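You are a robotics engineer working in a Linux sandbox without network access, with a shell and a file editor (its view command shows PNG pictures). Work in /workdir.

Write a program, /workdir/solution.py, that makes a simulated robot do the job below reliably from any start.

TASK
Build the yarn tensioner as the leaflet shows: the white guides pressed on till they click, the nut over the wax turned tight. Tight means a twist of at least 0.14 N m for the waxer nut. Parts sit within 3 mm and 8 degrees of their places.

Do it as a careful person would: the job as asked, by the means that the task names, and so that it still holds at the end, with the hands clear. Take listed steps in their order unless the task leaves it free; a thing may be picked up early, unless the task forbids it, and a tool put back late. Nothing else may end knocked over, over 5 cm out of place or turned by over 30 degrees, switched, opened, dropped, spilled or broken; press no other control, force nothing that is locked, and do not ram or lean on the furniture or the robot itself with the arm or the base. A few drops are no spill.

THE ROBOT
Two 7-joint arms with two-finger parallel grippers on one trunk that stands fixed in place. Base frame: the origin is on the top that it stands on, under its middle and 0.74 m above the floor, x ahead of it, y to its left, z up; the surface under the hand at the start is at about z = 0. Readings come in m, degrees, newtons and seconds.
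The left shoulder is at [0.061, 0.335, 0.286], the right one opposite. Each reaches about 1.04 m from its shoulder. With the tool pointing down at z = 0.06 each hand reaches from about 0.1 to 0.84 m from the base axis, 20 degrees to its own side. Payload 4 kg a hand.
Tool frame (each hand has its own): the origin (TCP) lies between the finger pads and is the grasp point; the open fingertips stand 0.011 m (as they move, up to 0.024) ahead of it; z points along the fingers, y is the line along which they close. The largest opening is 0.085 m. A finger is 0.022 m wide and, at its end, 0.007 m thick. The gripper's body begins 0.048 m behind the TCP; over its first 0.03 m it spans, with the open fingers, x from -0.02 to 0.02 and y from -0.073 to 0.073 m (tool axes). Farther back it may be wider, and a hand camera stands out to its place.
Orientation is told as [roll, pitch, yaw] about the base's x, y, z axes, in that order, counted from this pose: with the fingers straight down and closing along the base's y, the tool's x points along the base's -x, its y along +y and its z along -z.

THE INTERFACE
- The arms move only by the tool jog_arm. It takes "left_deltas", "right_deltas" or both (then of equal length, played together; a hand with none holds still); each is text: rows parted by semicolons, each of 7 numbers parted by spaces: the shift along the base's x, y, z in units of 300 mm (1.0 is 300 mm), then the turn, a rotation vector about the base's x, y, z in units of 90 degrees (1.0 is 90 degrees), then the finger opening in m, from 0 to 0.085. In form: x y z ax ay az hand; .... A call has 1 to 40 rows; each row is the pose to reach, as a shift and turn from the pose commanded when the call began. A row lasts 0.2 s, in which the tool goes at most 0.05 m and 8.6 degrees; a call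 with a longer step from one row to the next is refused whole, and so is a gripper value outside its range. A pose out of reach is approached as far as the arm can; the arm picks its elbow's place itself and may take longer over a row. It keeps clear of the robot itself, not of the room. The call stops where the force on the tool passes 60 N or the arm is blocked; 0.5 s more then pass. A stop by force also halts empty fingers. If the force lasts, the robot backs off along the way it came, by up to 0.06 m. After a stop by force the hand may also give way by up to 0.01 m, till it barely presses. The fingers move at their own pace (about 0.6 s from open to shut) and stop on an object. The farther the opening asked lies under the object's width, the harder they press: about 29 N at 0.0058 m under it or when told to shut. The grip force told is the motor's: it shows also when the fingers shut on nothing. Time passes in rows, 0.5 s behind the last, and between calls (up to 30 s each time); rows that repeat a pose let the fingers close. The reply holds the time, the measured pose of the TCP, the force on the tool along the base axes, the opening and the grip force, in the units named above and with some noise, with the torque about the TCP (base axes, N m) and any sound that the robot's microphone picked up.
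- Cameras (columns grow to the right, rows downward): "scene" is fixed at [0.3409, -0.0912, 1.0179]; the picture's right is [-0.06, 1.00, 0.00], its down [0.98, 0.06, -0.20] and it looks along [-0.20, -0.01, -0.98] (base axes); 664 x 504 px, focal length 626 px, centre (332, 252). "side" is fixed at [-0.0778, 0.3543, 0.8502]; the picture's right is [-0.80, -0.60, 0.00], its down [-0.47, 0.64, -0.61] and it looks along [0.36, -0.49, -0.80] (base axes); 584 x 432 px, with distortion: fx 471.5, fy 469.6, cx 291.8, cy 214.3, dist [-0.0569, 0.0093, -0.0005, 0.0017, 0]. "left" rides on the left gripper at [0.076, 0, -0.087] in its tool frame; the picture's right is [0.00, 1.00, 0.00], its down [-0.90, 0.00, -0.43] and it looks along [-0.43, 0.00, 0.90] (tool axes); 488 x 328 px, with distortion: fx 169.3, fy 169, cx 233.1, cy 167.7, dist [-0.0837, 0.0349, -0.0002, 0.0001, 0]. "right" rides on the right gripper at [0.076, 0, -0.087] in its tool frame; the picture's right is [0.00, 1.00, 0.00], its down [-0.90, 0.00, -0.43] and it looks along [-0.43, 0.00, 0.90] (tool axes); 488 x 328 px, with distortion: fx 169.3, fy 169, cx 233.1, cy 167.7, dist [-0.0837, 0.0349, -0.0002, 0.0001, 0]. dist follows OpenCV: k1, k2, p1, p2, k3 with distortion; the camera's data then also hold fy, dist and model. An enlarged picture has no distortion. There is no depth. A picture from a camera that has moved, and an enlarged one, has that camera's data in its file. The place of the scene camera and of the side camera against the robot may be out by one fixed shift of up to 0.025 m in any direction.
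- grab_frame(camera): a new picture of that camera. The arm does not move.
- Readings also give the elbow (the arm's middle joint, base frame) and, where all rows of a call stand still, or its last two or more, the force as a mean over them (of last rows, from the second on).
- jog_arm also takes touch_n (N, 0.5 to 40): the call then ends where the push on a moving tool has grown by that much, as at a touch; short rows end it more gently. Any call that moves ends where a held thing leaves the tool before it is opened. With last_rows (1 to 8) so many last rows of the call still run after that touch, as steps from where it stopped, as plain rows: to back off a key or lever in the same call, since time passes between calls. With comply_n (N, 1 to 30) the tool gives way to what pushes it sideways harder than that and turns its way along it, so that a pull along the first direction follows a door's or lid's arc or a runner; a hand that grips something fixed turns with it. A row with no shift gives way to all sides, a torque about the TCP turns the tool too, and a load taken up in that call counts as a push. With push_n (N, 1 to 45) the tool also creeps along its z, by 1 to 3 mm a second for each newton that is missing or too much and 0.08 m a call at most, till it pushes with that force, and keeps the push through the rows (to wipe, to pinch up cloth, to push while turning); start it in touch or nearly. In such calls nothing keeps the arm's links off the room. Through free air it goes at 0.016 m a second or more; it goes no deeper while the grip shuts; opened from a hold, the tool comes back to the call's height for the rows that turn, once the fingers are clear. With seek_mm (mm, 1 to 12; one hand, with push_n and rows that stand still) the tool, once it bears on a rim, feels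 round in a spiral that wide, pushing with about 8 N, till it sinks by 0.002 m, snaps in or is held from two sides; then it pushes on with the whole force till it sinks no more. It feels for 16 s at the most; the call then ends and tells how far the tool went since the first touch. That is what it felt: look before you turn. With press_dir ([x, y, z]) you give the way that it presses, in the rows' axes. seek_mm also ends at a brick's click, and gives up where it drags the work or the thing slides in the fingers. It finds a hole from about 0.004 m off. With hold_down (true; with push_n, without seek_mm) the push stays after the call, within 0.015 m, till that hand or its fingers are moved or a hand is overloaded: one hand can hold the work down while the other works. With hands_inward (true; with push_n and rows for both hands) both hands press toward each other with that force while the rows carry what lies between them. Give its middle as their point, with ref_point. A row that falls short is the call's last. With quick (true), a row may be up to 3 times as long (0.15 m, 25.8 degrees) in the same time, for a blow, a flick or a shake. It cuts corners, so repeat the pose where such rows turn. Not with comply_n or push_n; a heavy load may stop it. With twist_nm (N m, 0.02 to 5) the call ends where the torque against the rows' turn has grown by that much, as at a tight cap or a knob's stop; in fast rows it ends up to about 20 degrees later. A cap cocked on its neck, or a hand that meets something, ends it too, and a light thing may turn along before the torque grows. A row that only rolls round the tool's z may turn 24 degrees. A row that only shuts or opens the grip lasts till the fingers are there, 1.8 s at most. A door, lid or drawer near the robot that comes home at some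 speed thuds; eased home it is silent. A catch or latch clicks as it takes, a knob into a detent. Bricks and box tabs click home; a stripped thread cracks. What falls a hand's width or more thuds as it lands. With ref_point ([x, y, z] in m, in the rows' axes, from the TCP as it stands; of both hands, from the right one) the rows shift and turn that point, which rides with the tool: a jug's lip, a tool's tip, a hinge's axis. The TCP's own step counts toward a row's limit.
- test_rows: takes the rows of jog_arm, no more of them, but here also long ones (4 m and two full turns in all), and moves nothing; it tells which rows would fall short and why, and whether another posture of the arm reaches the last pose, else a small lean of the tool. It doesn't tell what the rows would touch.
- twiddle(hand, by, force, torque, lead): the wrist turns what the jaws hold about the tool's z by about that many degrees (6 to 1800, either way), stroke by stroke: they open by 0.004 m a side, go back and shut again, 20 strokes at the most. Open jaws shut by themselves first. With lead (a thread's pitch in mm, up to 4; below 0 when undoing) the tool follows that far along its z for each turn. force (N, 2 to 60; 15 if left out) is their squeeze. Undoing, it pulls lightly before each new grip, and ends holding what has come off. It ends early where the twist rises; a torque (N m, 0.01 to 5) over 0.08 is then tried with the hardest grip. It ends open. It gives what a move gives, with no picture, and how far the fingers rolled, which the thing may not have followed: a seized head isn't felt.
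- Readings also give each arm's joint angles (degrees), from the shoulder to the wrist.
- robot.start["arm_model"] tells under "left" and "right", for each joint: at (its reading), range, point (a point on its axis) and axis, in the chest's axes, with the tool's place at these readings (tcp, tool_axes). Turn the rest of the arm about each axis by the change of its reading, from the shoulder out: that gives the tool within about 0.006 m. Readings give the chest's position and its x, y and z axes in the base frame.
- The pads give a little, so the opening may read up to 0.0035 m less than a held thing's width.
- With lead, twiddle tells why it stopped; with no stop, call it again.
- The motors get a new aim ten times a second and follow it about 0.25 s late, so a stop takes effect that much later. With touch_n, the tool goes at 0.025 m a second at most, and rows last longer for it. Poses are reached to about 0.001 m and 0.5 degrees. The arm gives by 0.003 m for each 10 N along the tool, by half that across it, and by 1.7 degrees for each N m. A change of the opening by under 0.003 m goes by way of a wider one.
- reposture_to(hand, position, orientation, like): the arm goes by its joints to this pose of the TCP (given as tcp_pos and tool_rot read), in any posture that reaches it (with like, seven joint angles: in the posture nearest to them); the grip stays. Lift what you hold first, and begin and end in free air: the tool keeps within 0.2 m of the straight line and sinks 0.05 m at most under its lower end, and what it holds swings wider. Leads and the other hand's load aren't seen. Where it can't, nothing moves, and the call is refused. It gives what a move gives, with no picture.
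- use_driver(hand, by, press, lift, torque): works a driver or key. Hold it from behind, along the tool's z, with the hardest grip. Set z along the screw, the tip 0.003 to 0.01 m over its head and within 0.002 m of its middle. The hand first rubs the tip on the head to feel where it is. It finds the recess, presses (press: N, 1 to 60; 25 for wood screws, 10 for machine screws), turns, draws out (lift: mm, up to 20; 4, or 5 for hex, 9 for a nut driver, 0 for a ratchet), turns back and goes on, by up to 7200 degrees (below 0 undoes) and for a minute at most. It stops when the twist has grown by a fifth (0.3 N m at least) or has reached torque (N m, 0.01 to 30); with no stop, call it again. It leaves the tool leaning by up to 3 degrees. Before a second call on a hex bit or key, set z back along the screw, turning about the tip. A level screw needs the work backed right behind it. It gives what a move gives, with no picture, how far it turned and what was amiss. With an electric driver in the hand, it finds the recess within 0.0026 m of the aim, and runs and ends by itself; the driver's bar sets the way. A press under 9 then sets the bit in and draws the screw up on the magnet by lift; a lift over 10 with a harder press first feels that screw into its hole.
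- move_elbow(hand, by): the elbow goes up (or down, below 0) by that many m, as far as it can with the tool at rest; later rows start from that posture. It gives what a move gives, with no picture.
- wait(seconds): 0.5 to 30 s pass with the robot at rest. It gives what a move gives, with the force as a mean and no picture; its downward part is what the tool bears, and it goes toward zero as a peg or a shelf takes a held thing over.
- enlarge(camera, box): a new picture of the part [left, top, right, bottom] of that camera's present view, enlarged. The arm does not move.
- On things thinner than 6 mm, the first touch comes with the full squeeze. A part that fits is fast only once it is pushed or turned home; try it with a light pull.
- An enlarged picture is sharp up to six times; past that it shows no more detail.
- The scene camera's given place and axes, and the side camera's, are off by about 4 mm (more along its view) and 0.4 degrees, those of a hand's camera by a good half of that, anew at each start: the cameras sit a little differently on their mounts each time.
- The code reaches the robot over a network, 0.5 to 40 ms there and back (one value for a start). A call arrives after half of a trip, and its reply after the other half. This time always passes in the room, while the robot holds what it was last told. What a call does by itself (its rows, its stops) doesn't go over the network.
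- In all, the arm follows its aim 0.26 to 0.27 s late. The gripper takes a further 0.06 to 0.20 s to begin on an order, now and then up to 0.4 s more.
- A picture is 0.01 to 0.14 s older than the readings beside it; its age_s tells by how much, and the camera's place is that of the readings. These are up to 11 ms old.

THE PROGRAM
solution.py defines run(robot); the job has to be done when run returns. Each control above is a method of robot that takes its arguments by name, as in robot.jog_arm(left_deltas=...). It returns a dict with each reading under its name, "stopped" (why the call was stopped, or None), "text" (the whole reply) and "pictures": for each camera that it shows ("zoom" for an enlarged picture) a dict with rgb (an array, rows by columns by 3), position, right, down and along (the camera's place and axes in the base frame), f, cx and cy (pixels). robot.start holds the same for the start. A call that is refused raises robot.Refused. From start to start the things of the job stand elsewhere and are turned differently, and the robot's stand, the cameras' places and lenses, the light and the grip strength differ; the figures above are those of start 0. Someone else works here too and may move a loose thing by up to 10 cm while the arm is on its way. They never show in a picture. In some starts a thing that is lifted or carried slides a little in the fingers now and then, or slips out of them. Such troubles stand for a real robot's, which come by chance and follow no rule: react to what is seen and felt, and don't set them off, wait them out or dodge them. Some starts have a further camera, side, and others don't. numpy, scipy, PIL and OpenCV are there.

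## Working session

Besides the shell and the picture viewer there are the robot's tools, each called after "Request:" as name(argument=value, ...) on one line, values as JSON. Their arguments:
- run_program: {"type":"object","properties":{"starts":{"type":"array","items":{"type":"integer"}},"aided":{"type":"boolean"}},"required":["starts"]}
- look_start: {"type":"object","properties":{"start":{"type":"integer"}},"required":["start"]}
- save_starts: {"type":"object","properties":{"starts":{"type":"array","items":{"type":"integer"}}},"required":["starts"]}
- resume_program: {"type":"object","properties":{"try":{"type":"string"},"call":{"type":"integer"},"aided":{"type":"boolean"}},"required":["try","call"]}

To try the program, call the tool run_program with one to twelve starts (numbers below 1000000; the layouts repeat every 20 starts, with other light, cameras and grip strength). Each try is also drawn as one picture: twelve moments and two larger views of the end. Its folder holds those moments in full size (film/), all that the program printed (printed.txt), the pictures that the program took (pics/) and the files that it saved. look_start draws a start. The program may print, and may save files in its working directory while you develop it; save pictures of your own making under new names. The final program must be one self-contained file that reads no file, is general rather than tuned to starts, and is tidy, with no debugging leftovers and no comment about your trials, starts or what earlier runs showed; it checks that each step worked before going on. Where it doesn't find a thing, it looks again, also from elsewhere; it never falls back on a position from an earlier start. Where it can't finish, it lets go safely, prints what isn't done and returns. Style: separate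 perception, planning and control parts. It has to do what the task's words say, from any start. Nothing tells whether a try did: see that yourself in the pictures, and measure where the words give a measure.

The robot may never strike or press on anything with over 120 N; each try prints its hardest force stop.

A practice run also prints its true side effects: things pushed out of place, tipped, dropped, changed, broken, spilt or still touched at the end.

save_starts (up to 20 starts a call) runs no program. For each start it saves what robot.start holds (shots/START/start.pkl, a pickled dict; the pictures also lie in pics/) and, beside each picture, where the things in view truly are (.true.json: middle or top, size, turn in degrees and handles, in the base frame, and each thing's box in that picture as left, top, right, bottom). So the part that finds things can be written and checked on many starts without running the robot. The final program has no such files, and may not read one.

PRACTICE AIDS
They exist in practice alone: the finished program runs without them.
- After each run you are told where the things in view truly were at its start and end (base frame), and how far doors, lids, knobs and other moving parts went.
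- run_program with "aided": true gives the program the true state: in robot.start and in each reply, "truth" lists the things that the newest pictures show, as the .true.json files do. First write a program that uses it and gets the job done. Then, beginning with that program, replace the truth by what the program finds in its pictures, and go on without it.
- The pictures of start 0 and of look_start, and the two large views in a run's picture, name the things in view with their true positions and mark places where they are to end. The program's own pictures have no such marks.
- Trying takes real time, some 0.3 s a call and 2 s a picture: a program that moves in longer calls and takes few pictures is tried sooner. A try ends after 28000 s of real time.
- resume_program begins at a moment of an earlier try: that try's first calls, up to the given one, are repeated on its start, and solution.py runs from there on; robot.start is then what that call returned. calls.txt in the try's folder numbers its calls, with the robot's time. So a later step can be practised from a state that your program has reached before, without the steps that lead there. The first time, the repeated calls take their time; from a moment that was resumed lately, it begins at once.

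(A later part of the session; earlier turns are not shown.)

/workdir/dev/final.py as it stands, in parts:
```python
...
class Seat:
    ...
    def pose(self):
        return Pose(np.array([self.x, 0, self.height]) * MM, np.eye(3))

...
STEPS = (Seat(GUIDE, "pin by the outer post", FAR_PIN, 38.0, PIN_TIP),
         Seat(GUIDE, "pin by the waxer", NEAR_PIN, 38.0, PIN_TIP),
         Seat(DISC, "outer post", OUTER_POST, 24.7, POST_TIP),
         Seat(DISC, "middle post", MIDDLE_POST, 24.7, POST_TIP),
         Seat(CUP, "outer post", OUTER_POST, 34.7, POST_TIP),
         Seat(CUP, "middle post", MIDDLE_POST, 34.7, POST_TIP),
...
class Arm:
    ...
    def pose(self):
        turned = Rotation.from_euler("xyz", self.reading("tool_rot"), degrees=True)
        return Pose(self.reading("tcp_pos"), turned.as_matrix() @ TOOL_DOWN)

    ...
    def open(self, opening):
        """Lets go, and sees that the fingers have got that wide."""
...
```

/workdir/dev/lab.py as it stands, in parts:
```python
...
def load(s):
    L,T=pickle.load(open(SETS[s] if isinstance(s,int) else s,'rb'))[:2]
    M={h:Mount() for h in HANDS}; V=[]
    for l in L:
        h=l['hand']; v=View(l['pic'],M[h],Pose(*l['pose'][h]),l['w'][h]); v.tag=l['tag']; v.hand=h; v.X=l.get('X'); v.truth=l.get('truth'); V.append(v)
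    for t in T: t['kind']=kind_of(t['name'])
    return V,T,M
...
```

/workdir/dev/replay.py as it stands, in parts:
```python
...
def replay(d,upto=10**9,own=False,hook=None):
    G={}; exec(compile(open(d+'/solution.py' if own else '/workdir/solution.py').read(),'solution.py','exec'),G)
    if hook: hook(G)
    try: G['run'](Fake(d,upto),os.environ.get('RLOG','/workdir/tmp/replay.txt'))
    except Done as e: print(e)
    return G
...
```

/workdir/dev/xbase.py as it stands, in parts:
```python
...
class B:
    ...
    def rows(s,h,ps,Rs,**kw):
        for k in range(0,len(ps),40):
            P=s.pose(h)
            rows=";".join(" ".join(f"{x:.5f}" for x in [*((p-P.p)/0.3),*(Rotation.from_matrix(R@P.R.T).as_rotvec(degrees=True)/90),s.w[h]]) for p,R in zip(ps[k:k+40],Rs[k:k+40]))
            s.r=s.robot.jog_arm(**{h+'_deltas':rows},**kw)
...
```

View /workdir/tmp/a.png

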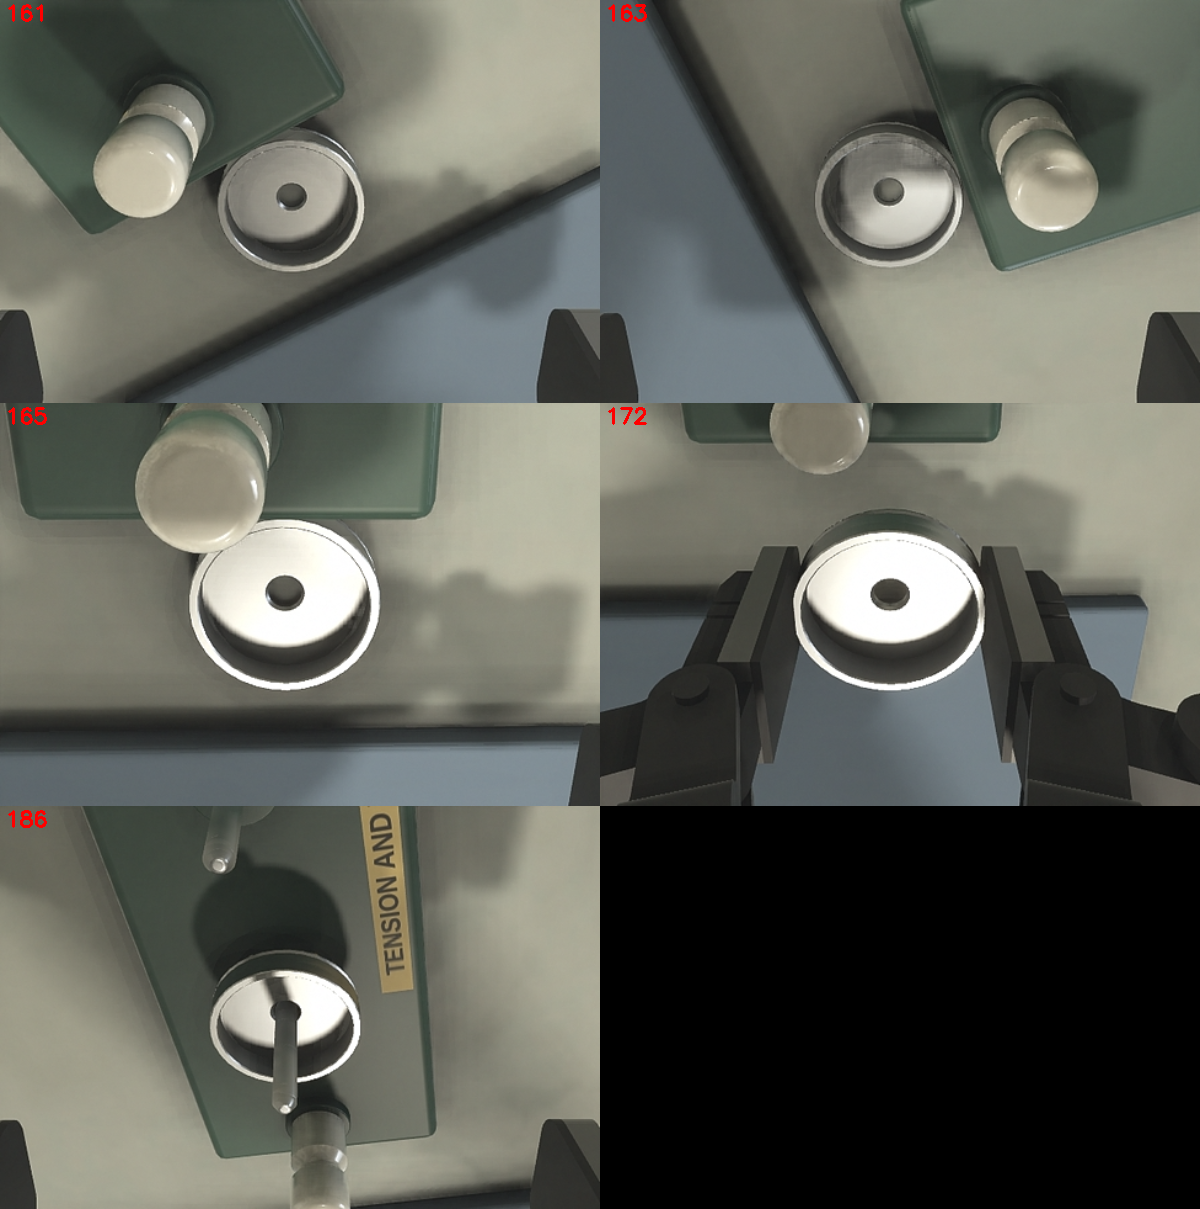

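```bash
cd /workdir; cat > tmp/snap.py <<'E'
"""plain-data snapshots of scenes, for lab use"""
def plain_scene(sc,STEPS):
    P=lambda p:p and (p.p,p.R)
    return dict(feet=[P(f) for f in sc.feet],leaflet=P(sc.leaflet),bed=P(sc.bed),boards=[P(b) for b in sc.boards],loose=[(p.kind.name,P(p.pose),p.credibility) for p in sc.loose],built=[STEPS.index(s) for s in sc.built])
E
cat > tmp/t45.py <<'E'
"""collects the look_closely calls of runs into tmp/close_RUN.pkl"""
import sys; sys.path[:0]=['dev','tmp']; from replay import *; from snap import *
def collect(d,upto):
    out=[]
    def hook(G):
        f=G['Job'].look_closely
        def g(self,point):
            a=len(G['_LOG']); r=f(self,point); sc=plain_scene(self.scene,G['STEPS'])
            if r: sc['loose'].pop()
            out.append(dict(calls=(a,len(G['_LOG'])),point=point,scene=sc,hand=self.arm.hand,err=self.arm.mount.error,bench=self.arm.mount.bench,res=r and (r.kind.name,(r.pose.p,r.pose.R),r.credibility)))
            return r
        G['Job'].look_closely=g
    replay('runs/'+d,upto,own=True,hook=hook); pickle.dump(out,open(f'tmp/close_{d}.pkl','wb')); print(d,len(out))
for d in sys.argv[1:]: collect(d.split(':')[0],int((d+':99999').split(':')[1]))
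E
export OMP_NUM_THREADS=1; (RLOG=/dev/null python tmp/t45.py 013_start41:170 013_start44 013_start48 013_start52 013_start55 013_start59 > tmp/o1.txt 2>&1 &) ; (RLOG=/dev/null python tmp/t45.py 013_start43 013_start45 013_start50 013_start53 013_start54 013_start56 > tmp/o2.txt 2>&1 &)
for s in 43 45 48 52; do echo "=== $s"; grep -B7 -A3 -m2 "^ *[0-9.]* #[0-9]* *! " runs/013_start$s/log.txt | cut -c1-250; done
```

```text
=== 43
 148.9 #78        . jog_arm {'touch_n': 4} [246.8 -99.1  33.7] F [0.3, 0.5, 0.6] M [-0.01, 0.0, 0.04] R [-0.3, -0.1, 150.3]  w 0.0335 0.1   
 153.1 #79    > lift 
 153.1 #80        . jog_arm {'touch_n': 8} [245.6 -98.9  46.5] F [0.6, 0.4, 0.2] M [-0.01, -0.01, -0.01] R [-0.3, -0.1, 150.3]  w 0.0177 23.6   
 155.9 #82     = fit_held porcelain guide<[ 1.7  0.6 16.8] z[ 0.01 -0.   -1.  ] x0.3>c0.67 
 155.9 #82    > thread  the porcelain guide on the pin by the outer post
 160.5 #84     = fit_bed fit<[318.  -29.3  -2. ] z[-0. -0.  1.] x-88.5>s0.32 
 176.3 #92     = find_bed <[318.  -59.4  -0.7] z[-0.  0.  1.] x-89.2> 
 176.3 #92     ! thread the bed was not where it had been seen
 176.3 #92    > recover 
 176.3 #93        . jog_arm {'touch_n': 1.8} [363.7  36.5 240.8] F [0.3, -0.4, 0.1] M [0.01, 0.0, -0.01] R [-0.1, -0.1, -120.2]  w 0.0177 23.6   
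 180.9 #93     = is_held_down False 
=== 45
 183.9 #99   > fill  the porcelain guide on the pin by the waxer
 183.9 #99    > look_closely  [ 469.5 -148.7   17.8]
 191.1 #103   = look_closely porcelain guide<[ 468.9 -148.9   19.3] z[ 0. -0.  1.] x0.0>c0.76 (3s)
 191.1 #103   = plan_fitting T(right p0 g<[ 0.   0.  16.9] z[ 0.  0. -1.] x-15.0> o34 goal<[452.4 -77.6  54.8] z[-0. -0. -1.] x-13.9> c0.7) 
 191.1 #103   > pick  T(right p0 g<[ 0.   0.  16.9] z[ 0.  0. -1.] x-15.0> o34 goal<[452.4 -77.6  54.8] z[-0. -0. -1.] x-13.9> c0.7)
 197.8 #105    = fit_again <[ 469.4 -149.    19.5] z[0. 0. 1.] x0.0> 
 200.4 #108       . jog_arm {'touch_n': 4} [ 468.5 -152.    34.6] F [-0.2, -0.7, -0.3] M [-0.01, -0.02, 0.02] R [0.0, -0.1, 164.9]  w 0.0346 0.0   
 202.9 #108    ! pick the right arm did not get where it was sent
 202.9 #108   > recover 
 206.2 #110   > search  [ 468.9 -148.9   19.3]
 216.1 #117    = find_parts  (6s)
=== 48
 373.2 #207  > fill  the brass cup on the outer post
 373.2 #207   > look_closely  [409.3 189.6  15.6]
 383.0 #212   = look_closely brass cup<[409.5 189.4  15.1] z[ 0. -0.  1.] x0.0>c0.72 (3s)
 383.0 #212   = plan_fitting T(left p0 g<[ 0.   0.  19.6] z[ 0.  0. -1.] x-60.0> o56 goal<[ 187.7 -131.3   56.8] z[-0.  0. -1.] x-119.5> c2.5) 
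 383.0 #212   > pick  T(left p0 g<[ 0.   0.  19.6] z[ 0.  0. -1.] x-60.0> o56 goal<[ 187.7 -131.3   56.8] z[-0.  0. -1.] x-119.5> c2.5)
 387.4 #214    = fit_again <[409.7 189.1  15.4] z[ 0. -0.  1.] x-0.0> 
 390.0 #217       . jog_arm {'touch_n': 4} [409.7 188.8  34.9] F [-0.5, 0.1, -1.4] M [-0.01, -0.01, -0.02] R [0.1, -0.2, 119.8]  w 0.0558 0.1   
 393.5 #218    ! pick the left fingers did not get the brass cup
 393.5 #218   > recover 
 396.9 #220   > search  [409.5 189.4  15.1]
 406.8 #227    = find_parts  
--
 466.1 #261    = fit_again <[512.7 272.5   6.5] z[ 0. -0.  1.] x0.0> 
 468.8 #264       . jog_arm {'touch_n': 4} [513.  272.   25.6] F [-0.3, -0.1, -0.2] M [-0.04, 0.03, 0.0] R [-0.1, -0.4, 134.9]  w 0.0564 0.2   
 473.0 #265   > lift 
 473.0 #266       . jog_arm {'touch_n': 8} [512.7 272.   37.3] F [0.1, 0.5, -0.7] M [0.0, -0.01, 0.05] R [-0.3, 0.0, 134.9]  w 0.0401 40.2   
 475.8 #268    = fit_held brass cup<[-0.4  1.5 19.1] z[ 0.01  0.   -1.  ] x-0.1>c0.73 
 475.8 #268   > thread  the brass cup on the middle post
 475.8 #269       . jog_arm {} [514.  272.3 191.1] F [0.2, 0.2, -0.1] M [0.02, -0.03, 0.01] R [-0.2, -0.2, 134.9]  w 0.0321 0.2 stopped in row 7 (left hand): the held thing left the tool; the commanded pose is now the measured one  
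 478.1 #269    ! thread the brass cup has left the left fingers
 478.1 #269   > recover 
 479.3 #270   > search  [514.  272.3 191.1]
 490.3 #277    = find_parts  
=== 52
 234.5 #130   = check porcelain guide<[339.6 -77.7  35.7] z[-0.   -0.01  1.  ] x-21.7>c0.68 
 234.5 #130  > fill  the steel disc on the outer post
 234.5 #130   > look_closely  [263.5 114.4   3.8]
 243.0 #135   = look_closely steel disc<[264.7 112.6   2.3] z[-0.01 -0.02  1.  ] x90.1>c0.70 
 243.0 #135   = plan_fitting T(right p0 g<[ 0.   0.  18.9] z[ 0.  0. -1.] x-30.0> o56 goal<[168.2  -9.3  41.8] z[-0.  0. -1.] x-21.7> c2.5) 
 243.0 #135   > pick  T(right p0 g<[ 0.   0.  18.9] z[ 0.  0. -1.] x-30.0> o56 goal<[168.2  -9.3  41.8] z[-0.  0. -1.] x-21.7> c2.5)
 246.6 #137    = fit_again None 
 246.6 #137    ! pick it is no longer where it was seen
 246.6 #137   > recover 
 249.2 #139   > search  [264.7 112.6   2.3]
 262.4 #146    = find_parts  (23s)
--
 434.0 #234   > look_closely  [196.  379.2  13.4]
 442.0 #236       posture right (np.float64(0.09248131767557306), np.float64(40.459218090815185)) [-19.6 -18.3  24.3  94.6   7.7 101.9 -15.7] [[-60.06 -15.13  -0.    94.02   0.01 100.92  -0.05]]
 461.9 #245   = look_closely brass cup<[195.8 379.6  12.7] z[-0.07  0.43  0.9 ] x1.8>c0.67 (7s)
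 461.9 #245   = plan_fitting T(left p12 g<[ 0.4 -2.8 20.7] z[ 0.03 -0.21 -0.98] x98.8> o56 goal<[226.6 -32.6  52.9] z[-0.2   0.08 -0.98] x-21.8> c4.6) 
 461.9 #245   > pick  T(left p12 g<[ 0.4 -2.8 20.7] z[ 0.03 -0.21 -0.98] x98.8> o56 goal<[226.6 -32.6  52.9] z[-0.2   0.08 -0.98] x-21.8> c4.6)
 477.4 #248    = fit_again <[195.7 378.8  12.2] z[-0.07  0.43  0.9 ] x1.8> 
 480.0 #251       . jog_arm {'touch_n': 4} [198.8 385.2  31.3] F [0.0, -0.1, -0.5] M [-0.05, 0.0, 0.03] R [-0.1, -37.6, -80.2]  w 0.0564 0.0   
 482.5 #251    ! pick the left arm did not get where it was sent
 482.5 #251   > recover 
 485.8 #253   > search  [195.8 379.6  12.7]
 495.5 #260    = find_parts  
```

```bash
cd /workdir; cat tmp/t30.py; cat > tmp/t46.py <<'E'
import sys,pickle,numpy as np
st,L=pickle.load(open(f'runs/{sys.argv[1]}/calls.pkl','rb'))
for i in range(int(sys.argv[2]),int(sys.argv[3])+1):
    n,k,r=L[i]
    if n=='jog_arm':
        h=[h for h in('left','right') if h+'_deltas' in k][0]; rows=k[h+'_deltas'].split(';'); last=np.array(rows[-1].split(),float)
        print(i,f"{r['time_s']:.1f}",h[0],len(rows),(last[:3]*300).round(1),(last[3:6]*90).round(1),f'o{last[6]*1e3:.1f}','|',(np.array(r[h+'_tcp_pos'])*1e3).round(1),r[h+'_tool_rot'],'F',r[h+'_ft_force'],'M',r[h+'_moment'],'w',r[h+'_gripper_width'],r[h+'_grip_force'],(r['stopped'] or '')[:70],r.get('heard') or '')
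    else: print(i,n,r if isinstance(r,str) else '')
E
python tmp/t46.py 013_start48 213 220; python tmp/t46.py 013_start45 101 109;  python tmp/t46.py 013_start52 245 252; grep -B6 -A3 -m1 "did not get the waxer" runs/013_start59/log.txt | cut -c1-220
```

```text
import pickle,sys,numpy as np
np.set_printoptions(precision=3,suppress=True,linewidth=220)
st,L=pickle.load(open(f'runs/{sys.argv[1]}/calls.pkl','rb')); h=sys.argv[2]; a,b=int(sys.argv[3]),int(sys.argv[4])
M=[];Fs=[]
for i in range(a,min(b,len(L))):
    n,k,r=L[i]
    if isinstance(r,str): print(i,n,r); continue
    if n=='wait':
        M.append(r[h+'_moment']); Fs.append(r[h+'_mean force']); last=r
        if i+1<len(L) and L[i+1][0]=='wait': continue
        print('     wait',np.array(r[h+'_tcp_pos'])*1e3,r[h+'_tool_rot'],'j7',r[h+'_joint angles'][6],'F',np.mean(Fs,0).round(1),'M',np.mean(M,0),'Mz',np.array(M)[:,2],r[h+'_gripper_width'],r[h+'_grip_force']); M=[];Fs=[]
    elif n=='jog_arm':
        print(i,round(r['time_s'],1),np.array(r[h+'_tcp_pos'])*1e3,r[h+'_tool_rot'],'j7',r[h+'_joint angles'][6],'F',r[h+'_ft_force'],'M',r[h+'_moment'],r[h+'_gripper_width'],r[h+'_grip_force'],(r['stopped'] or '')[:40],r.get('heard') or '')
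213 enlarge 
214 388.6 l 1 [0. 0. 0.] [-0. -0. -0.] o55.9 | [409.  189.2  89.5] [0.0, -0.1, 120.2] F [0.9, 0.3, 0.6] M [-0.02, 0.01, 0.0] w 0.0558 0.1  
215 390.0 l 4 [  0.3  -0.3 -24.6] [ 0.1 -0.  -0.1] o55.9 | [409.3 188.8  65.1] [0.0, -0.1, 120.2] F [0.5, 0.6, 1.3] M [-0.01, 0.02, -0.02] w 0.0558 0.0  
216 392.6 l 10 [  0.1   0.1 -30. ] [ 0.   0.  -0.1] o55.9 | [409.7 188.8  34.9] [0.1, -0.2, 119.8] F [-0.5, 0.1, -1.4] M [-0.01, -0.01, -0.02] w 0.0558 0.1  
217 393.5 l 1 [0. 0. 0.] [0. 0. 0.] o31.9 | [409.7 188.8  34.9] [0.1, -0.2, 119.8] F [0.3, 0.8, -0.1] M [0.0, 0.02, 0.01] w 0.032 0.1  
218 394.5 l 1 [0. 0. 0.] [0. 0. 0.] o41.0 | [409.7 188.8  34.9] [0.1, -0.2, 119.8] F [-0.6, -0.4, -0.2] M [-0.02, 0.0, 0.01] w 0.0408 0.1  
219 396.9 l 9 [ 0.  0. 95.] [0. 0. 0.] o41.0 | [409.9 188.3 130.2] [0.0, -0.1, 119.8] F [0.9, -0.1, -0.1] M [-0.01, 0.02, 0.02] w 0.0408 0.1  
220 398.3 l 1 [0. 0. 0.] [0. 0. 0.] o85.0 | [409.8 188.4 130. ] [0.1, -0.2, 119.8] F [0.5, -0.2, -0.1] M [0.03, 0.0, -0.01] w 0.0851 0.1  
101 191.1 r 16 [-7.4 13.7  0.1] [  0.   -0.1 100. ] o85.0 | [ 471.9 -139.4  112.1] [0.1, 0.0, -100.1] F [-0.6, 0.1, -0.2] M [0.0, 0.0, -0.03] w 0.0852 0.0  
102 enlarge 
103 197.8 r 15 [ -2.8 -10.1 -20.3] [ -0.    0.1 -95. ] o85.0 | [ 468.8 -148.9   91.9] [-0.2, 0.0, 164.9] F [0.5, -0.6, -0.2] M [-0.01, 0.0, -0.02] w 0.0852 0.0  
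104 enlarge 
105 199.1 r 1 [0. 0. 0.] [-0. -0. -0.] o34.0 | [ 468.9 -148.9   91.9] [-0.2, 0.0, 164.9] F [0.0, -0.3, 0.5] M [0.01, 0.0, 0.01] w 0.0346 0.0  
106 200.4 r 4 [  0.5  -0.1 -25. ] [-0.1  0.1  0. ] o34.0 | [ 470.7 -146.8   67.9] [0.0, -0.1, 165.0] F [-0.2, -0.2, 0.9] M [-0.01, 0.01, 0.02] w 0.0346 0.0  
107 202.9 r 10 [ -1.3  -2.2 -31.5] [-0.  0.  0.] o34.0 | [ 468.5 -152.    34.6] [0.0, -0.1, 164.9] F [-0.2, -0.7, -0.3] M [-0.01, -0.02, 0.02] w 0.0346 0.0  
108 203.9 r 1 [0. 0. 0.] [0. 0. 0.] o43.6 | [ 468.5 -152.    34.7] [0.0, -0.1, 164.9] F [-0.1, -0.3, -0.4] M [0.01, 0.02, 0.02] w 0.0435 0.0  
109 206.2 r 9 [ 0.   0.  95.4] [0. 0. 0.] o43.6 | [ 468.2 -152.1  131.5] [0.0, -0.1, 165.0] F [0.9, 0.5, 0.6] M [0.01, 0.0, 0.0] w 0.0435 0.1  
245 475.5 l 40 [-32.8  70.7  -3.9] [ -3.7  10.1 159.4] o85.0 | [186.9 404.2  86.9] [-0.1, -37.6, -80.2] F [-1.3, 0.4, 0.3] M [-0.02, -0.02, -0.01] w 0.0848 0.2  
246 move_elbow 
247 enlarge 
248 478.6 l 1 [0. 0. 0.] [-0.  0. -0.] o55.9 | [187.  404.4  87. ] [-0.1, -37.6, -80.3] F [-0.5, -0.6, -0.5] M [-0.03, -0.03, 0.0] w 0.0564 0.0  
249 480.0 l 4 [  6.1  -9.6 -26.4] [ 0.1 -0.  -0.1] o55.9 | [193.9 394.5  59. ] [-0.1, -37.6, -80.2] F [-0.3, 0.2, 0.3] M [0.02, 0.0, -0.02] w 0.0564 0.0  
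250 482.5 l 10 [  1.4  -9.5 -28. ] [ 0. -0. -0.] o55.9 | [198.8 385.2  31.3] [-0.1, -37.6, -80.2] F [0.0, -0.1, -0.5] M [-0.05, 0.0, 0.03] w 0.0564 0.0  
251 483.5 l 1 [0. 0. 0.] [0. 0. 0.] o65.4 | [198.8 385.2  31.2] [-0.1, -37.6, -80.2] F [0.0, -0.2, 0.3] M [-0.01, 0.03, -0.01] w 0.0653 0.1  
252 485.8 l 9 [ 0.   0.  98.7] [0. 0. 0.] o65.4 | [198.9 384.6 127.5] [-0.1, -37.6, -80.2] F [-0.5, -0.2, 0.2] M [-0.01, 0.04, 0.0] w 0.0653 0.0  
 686.6 #359   > look_closely  [418.8 -67.3   6.6]
 694.0 #363   = look_closely waxer nut<[420.4 -67.8   7.5] z[0. 0. 1.] x-0.0>c0.74 
 694.0 #363   = plan_fitting T(right p0 g<[ 0.  0. 19.] z[ 0.  0. -1.] x60.0> o42 goal<[ 242.2 -138.3   80.9] z[ 0. -0. -1.] x147.2> c2.9) (4s)
 694.0 #363   > pick  T(right p0 g<[ 0.  0. 19.] z[ 0.  0. -1.] x60.0> o42 goal<[ 242.2 -138.3   80.9] z[ 0. -0. -1.] x147.2> c2.9)
 701.7 #365    = fit_again <[420.3 -68.1   7.2] z[0. 0. 1.] x-0.0> 
 704.4 #368       . jog_arm {'touch_n': 4} [420.2 -67.8  26.1] F [0.0, -0.5, 0.3] M [0.03, 0.03, 0.0] R [-0.1, 0.1, -119.9]  w 0.0423 0.0   
 708.1 #369    ! pick the right fingers did not get the waxer nut
 708.1 #369   > recover 
 711.8 #371   > search  [420.4 -67.8   7.5]
 723.7 #379    = find_parts  (4s)
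```

```bash
cd /workdir; cat > tmp/t47.py <<'E'
import sys,pickle,numpy as np,glob
np.set_printoptions(precision=1,suppress=True,linewidth=200)
def show(run,h,a,b):
    st,L=pickle.load(open(f'runs/{run}/calls.pkl','rb'))
    for i in range(a,b+1):
        n,k,r=L[i]; print(i,n,np.array(r[h+'_tcp_pos'])*1e3,np.array(r[h+'_joint angles']),np.array(r[h+'_elbow'])*1e3, r['text'][:0])
show('013_start45','right',101,109); show('013_start52','left',243,252)
st,L=pickle.load(open('runs/013_start52/calls.pkl','rb')); print(L[246][2]['text'][:400]); print(L[249][2]['text'][:400])
E
python tmp/t47.py
```

```text
101 jog_arm [ 471.9 -139.4  112.1] [ 24.3  32.7  -0.6 101.3   0.6  45.9  54.8] [ 267.7 -240.1  638.6] Traceback (most recent call last):
  File "/workdir/tmp/t47.py", line 7, in <module>
    show('013_start45','right',101,109); show('013_start52','left',243,252)
    ~~~~^^^^^^^^^^^^^^^^^^^^^^^^^^^^^^^
  File "/workdir/tmp/t47.py", line 6, in show
    n,k,r=L[i]; print(i,n,np.array(r[h+'_tcp_pos'])*1e3,np.array(r[h+'_joint angles']),np.array(r[h+'_elbow'])*1e3, r['text'][:0])
                                   ~^^^^^^^^^^^^^^
KeyError: 'right_tcp_pos'
```

```bash
cd /workdir; sed -i "s/n,k,r=L\[i\]; print/n,k,r=L[i]\n        if n!='enlarge': print/" tmp/t47.py; python tmp/t47.py
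```

```text
101 jog_arm [ 471.9 -139.4  112.1] [ 24.3  32.7  -0.6 101.3   0.6  45.9  54.8] [ 267.7 -240.1  638.6] 
103 jog_arm [ 468.8 -148.9   91.9] [ 40.6  35.5  25.1 104.5 -20.7  44.5 -19.7] [ 251.7 -173.1  625.3] 
105 jog_arm [ 468.9 -148.9   91.9] [ 40.6  35.5  25.1 104.5 -20.7  44.5 -19.7] [ 251.7 -173.1  625.3] 
106 jog_arm [ 470.7 -146.8   67.9] [ 39.6  38.2  23.6 104.9 -22.1  41.5 -18.8] [ 267.5 -165.9  612.9] 
107 jog_arm [ 468.5 -152.    34.6] [ 37.6  41.5  21.3 106.7 -24.1  36.3 -16.6] [ 286.2 -161.6  600.9] 
108 jog_arm [ 468.5 -152.    34.7] [ 37.6  41.5  21.3 106.7 -24.1  36.3 -16.5] [ 286.2 -161.6  600.9] 
109 jog_arm [ 468.2 -152.1  131.5] [ 42.3  31.7  27.8 102.4 -18.6  50.6 -21. ] [ 230.  -184.8  641.5] 
243 jog_arm [225.3 332.4  88.8] [ 21.7  27.7  -8.6 137.1  26.4  45.5   6.1] [245.5 264.6 659.4] 
245 jog_arm [186.9 404.2  86.9] [-45.3  35.3  33.7 139.  -37.4  56.4  14.1] [228.8 509.3 626.3] 
246 move_elbow [187.  404.4  86.9] [-68.4  32.1   2.3 138.1 -25.6  46.8  -5.2] [134.3 539.6 639.2] 
248 jog_arm [187.  404.4  87. ] [-68.4  32.1   2.4 138.1 -25.6  46.9  -5.2] [136.9 541.5 639.6] 
249 jog_arm [193.9 394.5  59. ] [-68.1  37.8  -0.1 139.9 -30.   39.5  -2.1] [150.2 569.2 618.9] 
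250 jog_arm [198.8 385.2  31.3] [-68.7  43.9  -3.2 141.1 -34.6  32.2   1.5] [159.2 606.3 589.6] 
251 jog_arm [198.8 385.2  31.2] [-68.7  43.9  -3.2 141.1 -34.7  32.2   1.5] [159.2 606.3 589.6] 
252 jog_arm [198.9 384.6 127.5] [-64.3  23.3   2.4 138.9 -25.4  53.6 -11.1] [126.6 486.3 673.1] 
time_s: 477.4
left_tcp_pos: [0.187, 0.4044, 0.0869]
left_tool_rot: [-0.1, -37.6, -80.3]
left_ft_force: [-0.2, -0.4, 0.0]
left_moment: [0.03, -0.01, 0.01]
left_gripper_width: 0.0848
left_grip_force: 0.0
left_joint angles: [-68.4, 32.1, 2.3, 138.1, -25.6, 46.8, -5.2]
left_elbow: [0.1343, 0.5396, 0.6392]
left hand out of reach, approached as far as the arm can: row 1
right_tcp_pos: [0.1599, -0.5031, 
time_s: 480.0
left_tcp_pos: [0.1939, 0.3945, 0.059]
left_tool_rot: [-0.1, -37.6, -80.2]
left_ft_force: [-0.3, 0.2, 0.3]
left_mean force: [-0.26, -0.06, -0.03]
left_moment: [0.02, 0.0, -0.02]
left_gripper_width: 0.0564
left_grip_force: 0.0
left_joint angles: [-68.1, 37.8, -0.1, 139.9, -30.0, 39.5, -2.1]
left_elbow: [0.1502, 0.5692, 0.6189]
right_tcp_pos: [0.1598, -0.5031, 0.4429]
right_tool_rot: [0
```

```bash
cd /workdir; cat > tmp/t48.py <<'E'
import sys,pickle,numpy as np,glob
np.set_printoptions(precision=1,suppress=True,linewidth=200)
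def track(run):
    st,L=pickle.load(open(f'runs/{run}/calls.pkl','rb')); cmd={h:np.array(st[h+'_tcp_pos']) for h in('left','right')}; out=[]; clean={h:True for h in cmd}; prev={h:np.array(st[h+'_joint angles']) for h in cmd}
    for i,(n,k,r) in enumerate(L):
        if isinstance(r,str) or n=='enlarge': continue
        h=k.get('hand') or next((h for h in cmd if h+'_deltas' in k),None)
        if not h: continue
        m=np.array(r[h+'_tcp_pos']); q=np.array(r[h+'_joint angles']); rows=[]
        if n=='reposture_to': cmd[h]=np.array(k['position']); clean[h]=True
        if n=='jog_arm':
            rows=k[h+'_deltas'].split(';'); cmd[h]=cmd[h]+np.array(rows[-1].split(),float)[:3]*.3
        if r['stopped'] or 'out of reach' in r['text'] and n=='jog_arm': cmd[h]=m.copy(); clean[h]=False
        out.append((run,i,n,h,len(rows),k.get('touch_n'),(m-cmd[h])*1e3,clean[h],q-prev[h],r[h+'_grip_force'],q)); prev[h]=q
    return out
if __name__=='__main__':
  for o in track(sys.argv[1]):
    if int(sys.argv[2])<=o[1]<=int(sys.argv[3]): print(*o[1:9])
E
python tmp/t48.py 013_start45 30 125; python tmp/t48.py 013_start52 232 256
```

```text
31 jog_arm left 13 None [-0.5  0.4  1.3] True [-30.9 -24.6  26.6 -22.    5.7  19.9 -16.5]
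32 move_elbow left 0 None [-0.5  0.4  1.4] True [0.  0.  0.  0.  0.  0.  0.1]
33 jog_arm right 9 None [ 1.5  3.4 -0.3] True [-29.6 -18.1  17.1  22.   -8.8 -19.6  50.8]
36 jog_arm right 6 None [0.2 5.1 0.3] True [ -1.7 -10.4   1.7   5.7   4.1  19.2   0.6]
39 jog_arm right 6 None [-0.1  1.6  0.3] True [  2.6  20.9  -2.2 -12.9   3.6  16.9  -6.1]
42 jog_arm right 9 None [ 1.3 -0.6 -0.1] True [-15.5 -22.4  14.4 -21.7  -0.7  19.2 -12.8]
43 jog_arm right 18 None [-0.4 -0.9  0.3] True [ 53.8  39.5 -32.4  15.3   7.9 -52.9 -88.2]
46 jog_arm right 16 None [-0.4 -0.4 -0.8] True [-11.2   9.  -25.6  -5.1  17.6   6.4  79.3]
47 move_elbow right 0 None [-0.4 -0.4 -0.7] True [ 24.   -7.3  36.    0.8 -23.2  -5.2  22. ]
50 jog_arm right 16 None [-1.1 -0.2  0.7] True [-18.    0.3 -28.1   6.   15.   -0.1  81.6]
51 move_elbow right 0 None [-1.1  0.1 -0. ] True [ 7.9 -2.3 11.2  0.2 -6.7 -1.6  6.7]
54 jog_arm right 30 None [-1.9  0.  -0.9] True [ -52.8  -40.3   40.9  -16.6   -9.8   53.4 -103.6]
55 jog_arm left 25 None [ 2.  -1.4  0.3] True [ 78.3  49.9 -37.7   0.4   2.1 -47.3 -84.7]
58 jog_arm left 16 None [ 0.4  0.4 -0.3] True [-11.3   8.3 -26.7  -5.3  19.7   6.9  80.5]
59 move_elbow left 0 None [ 0.3  0.3 -0.1] True [ 17.3  -6.2  29.9   0.8 -21.6  -5.   17.8]
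62 jog_arm left 16 None [-0.2 -0.3 -0.9] True [-14.3   1.8 -27.2   5.7  18.4   1.   80.4]
63 move_elbow left 0 None [-0.5 -0.5 -0.8] True [ 13.   -4.5  21.    0.5 -14.6  -3.5  12.9]
66 jog_arm left 34 None [-0.6  2.7  0.3] True [ -71.6  -51.3   47.    -1.7   -1.5   48.4 -111.8]
67 move_elbow left 0 None [-0.4  2.7  0.2] True [-14.6   2.4  -7.5  -0.2  -3.3  -1.    6.8]
68 jog_arm right 16 None [-1.2  0.2 -0.2] True [ 39.9  44.7 -19.4  15.5  -0.6 -59.4 -56.4]
70 jog_arm right 16 None [ 0.5  0.1 -0.3] True [-16.    4.3 -26.2  -1.7  20.    3.4  79. ]
71 move_elbow right 0 None [ 0.4  0.1 -0.1] True [ 3.2 -1.1  4.9  0.2 -3.7 -0.9  3.5]
73 jog_arm right 10 None [0.7 0.7 0.3] True [-10.2   5.8 -14.5   2.1  14.7   0.4  46.6]
74 move_elbow right 0 None [ 0.3  0.8 -0.1] True [ 24.8  -6.9  36.4   1.1 -30.9  -6.7  29.2]
76 jog_arm right 1 None [ 0.2  1.  -0. ] True [ 0.   0.  -0.1  0.   0.1  0.  -0.1]
77 jog_arm right 4 None [0.7 0.  0. ] True [ 0.   2.9  0.2  1.3  0.6 -4.3 -0.4]
78 jog_arm right 10 4 [0.1 0.3 0.1] True [ 0.2  3.8  0.2  1.1  0.8 -4.8 -0.4]
79 jog_arm right 1 None [-0.   0.3 -0.1] True [0. 0. 0. 0. 0. 0. 0.]
80 jog_arm right 3 8 [0.7 0.8 0.5] True [-0.2 -1.6 -0.4 -0.5 -0.1  2.1  0. ]
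81 jog_arm right 5 None [0.3 0.8 0.3] True [ 0.3 -4.7  0.4 -1.6 -1.5  6.3  1.5]
83 jog_arm right 27 None [ 0.6 -1.2 -0.4] True [  61.9   -6.9   28.     8.9  -19.     1.  -155.4]
85 jog_arm right 5 None [-0.1  0.9  0.1] True [-2.2  4.  -2.6  1.4 -3.  -5.2  2.6]
88 jog_arm right 4 None [-0.3 -0.3 -0.2] True [-0.5  0.7 -0.6  0.6 -0.6 -1.3  0.6]
89 jog_arm right 10 5 [ 0.1  0.  -0.7] True [-0.9  1.5 -1.1  0.4 -1.  -1.9  0.9]
90 jog_arm right 16 9 [0. 0. 0.] False [-0.9  1.  -1.   0.3 -0.9 -1.5  0.8]
92 jog_arm right 1 None [0.1 0.  0. ] False [-0.2  0.  -0.1  0.   0.   0.   0.1]
93 jog_arm right 1 None [ 0.9 -0.1  0.3] False [ 0.7  0.   0.5  0.1  0.4 -0.2 -0.5]
94 jog_arm right 6 None [ 0.2 -0.3  0.7] False [ 4.4 -7.5  5.  -2.9  5.8 10.2 -5.3]
95 jog_arm right 1 None [ 0.3 -0.3  0.5] False [0.  0.1 0.  0.  0.  0.  0. ]
96 jog_arm right 7 None [-0.1  0.8 -1.2] False [-20.1  -1.5  -1.5   1.3 -19.1   6.7   7.3]
99 jog_arm right 9 None [ 0.1  1.8 -0.4] False [-21.5  12.6   3.7 -21.4  13.9   4.2  29.8]
101 jog_arm right 16 None [ 0.1 -0.2  0.6] False [-16.   -1.9 -27.   -0.2  20.7  -2.8  79.3]
103 jog_arm right 15 None [-0.2  0.5  0.7] False [ 16.3   2.8  25.7   3.2 -21.3  -1.4 -74.5]
105 jog_arm right 1 None [-0.1  0.5  0.7] False [0. 0. 0. 0. 0. 0. 0.]
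106 jog_arm right 4 None [1.2 2.7 1.7] False [-1.   2.7 -1.5  0.4 -1.4 -3.   0.9]
107 jog_arm right 10 4 [ 0.3 -0.3 -0.1] False [-2.   3.3 -2.3  1.8 -2.  -5.2  2.2]
108 jog_arm right 1 None [ 0.3 -0.3 -0. ] False [0.  0.  0.  0.  0.  0.  0.1]
109 jog_arm right 9 None [ 0.  -0.4  1.4] False [ 4.7 -9.8  6.5 -4.3  5.5 14.3 -4.5]
110 jog_arm right 1 None [-0.1 -0.4  1.1] False [0. 0. 0. 0. 0. 0. 0.]
111 jog_arm right 5 None [-1.3 -1.5 -1.4] False [ -5.    0.    2.6 -16.7   1.9  16.7  -3. ]
113 jog_arm right 13 None [-1.2  0.4  1.1] False [ -2.8  -1.  -20.2  -2.8  10.8  -0.4  60.8]
115 jog_arm right 13 None [-1.1  0.5 -0.2] False [-10.6  -9.3 -21.   16.6  10.4  -7.8  66.7]
117 jog_arm right 5 None [-0.1 -0.2  1. ] False [ -1.5  10.6   7.4   3.1  -2.1 -14.  -10.7]
119 jog_arm right 16 None [-0.2 -0.2  0. ] False [ 17.4   2.5  28.   -1.6 -20.8   3.4 -79.6]
121 jog_arm right 6 None [ 0.  -0.4  0.7] False [-5.   0.2 -8.1  2.9  4.9 -5.1 20.4]
123 jog_arm right 1 None [ 0.1 -0.3  0.7] False [0.1 0.  0.  0.  0.  0.  0. ]
124 jog_arm right 4 None [-0.2 -0.3  0.9] False [-0.8  2.5 -1.2  1.2 -0.9 -3.7  0.7]
125 jog_arm right 10 4 [-0.4 -0.6  0.3] False [-1.1  3.5 -1.6  1.  -1.1 -4.6  0.9]
234 jog_arm right 21 None [-1.7  0.3  2.6] False [-51.4 -44.   26.2 -31.9  44.8  67.   34.7]
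235 move_elbow right 0 None [-1.5  0.2  2.5] False [-27.    6.1 -11.3  -0.4  -6.8  -2.7  14.9]
236 jog_arm left 13 None [ 0.1 -1.1 -3.2] False [ 21.1  38.6 -11.6  42.6 -16.  -62.8  27.3]
238 jog_arm left 11 None [-0.7 -0.7  0.1] False [ 24.6   9.5 -13.1  -6.6  21.1   9.3   4.4]
240 jog_arm left 21 None [-1.5  0.8 -0.2] False [-63.5   1.3  28.7   6.7 -48.7   2.9  -5.3]
241 move_elbow left 0 None [-1.4  0.9 -0.2] False [-6.8 -1.4 -9.3 -0.2  3.3 -2.7 -5.3]
243 jog_arm left 24 None [ 0.1 -0.6  0.4] False [ 74.3  -0.5 -31.   -1.1  57.4  -3.    3.6]
245 jog_arm left 40 None [-5.5  0.4  2.4] False [-67.    7.6  42.3   1.9 -63.8  10.9   8. ]
246 move_elbow left 0 None [-5.4  0.6  2.4] False [-23.1  -3.2 -31.4  -0.9  11.8  -9.6 -19.3]
248 jog_arm left 1 None [-5.4  0.6  2.5] False [0.  0.  0.1 0.  0.  0.1 0. ]
249 jog_arm left 4 None [-4.7  0.3  0.9] False [ 0.3  5.7 -2.5  1.8 -4.4 -7.4  3.1]
250 jog_arm left 10 4 [-1.2  0.5  1.2] False [-0.6  6.1 -3.1  1.2 -4.6 -7.3  3.6]
251 jog_arm left 1 None [-1.2  0.5  1.1] False [ 0.   0.   0.   0.  -0.1  0.   0. ]
252 jog_arm left 9 None [-1.1 -0.1 -1.3] False [  4.4 -20.6   5.6  -2.2   9.3  21.4 -12.6]
253 jog_arm left 1 None [-1.1 -0.2 -1.3] False [-0.1  0.   0.   0.   0.   0.   0. ]
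254 jog_arm left 8 None [ 1.4 -0.6  1.3] False [ 19.2 -33.3  -8.3  -4.6  24.    1.7 -28.9]
256 jog_arm left 13 None [-0.2 -0.2  1.1] False [19.6  3.6 -4.3 -2.2  0.5 -1.  56.4]
```

```bash
cd /workdir; ls; ls dev; wc -l dev/*.py solution.py; ls tmp/close_013* 2>/dev/null; ps aux | grep python | head
```

```text
dev
pics
runs
shots
solution.py
start0
tmp
a_geometry.py
b_parts.py
b_shapes.py
base.py
c_kin.py
d_find.py
d_view.py
e_plan.py
ed.py
ex2.py
ex3.py
ex4.py
ex5.py
ex6.py
ex7.py
f_control.py
final.py
g_job.py
lab.py
make.sh
ortho.py
replay.py
shapefit.py
view.py
xbase.py
z_dev.py
   104 dev/a_geometry.py
   264 dev/b_parts.py
   130 dev/b_shapes.py
    32 dev/base.py
    90 dev/c_kin.py
   403 dev/d_find.py
   161 dev/d_view.py
   478 dev/e_plan.py
     8 dev/ed.py
    15 dev/ex2.py
    39 dev/ex3.py
    38 dev/ex4.py
    44 dev/ex5.py
    23 dev/ex6.py
    29 dev/ex7.py
   191 dev/f_control.py
  2366 dev/final.py
   545 dev/g_job.py
    42 dev/lab.py
    19 dev/ortho.py
    23 dev/replay.py
    24 dev/shapefit.py
    22 dev/view.py
    53 dev/xbase.py
    87 dev/z_dev.py
  2453 solution.py
  7683 total
tmp/close_013_start41.pkl
tmp/close_013_start43.pkl
tmp/close_013_start44.pkl
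tmp/close_013_start45.pkl
agent     6174  0.0  0.0   4320  2668 ?        S    04:05   0:00 grep python
```

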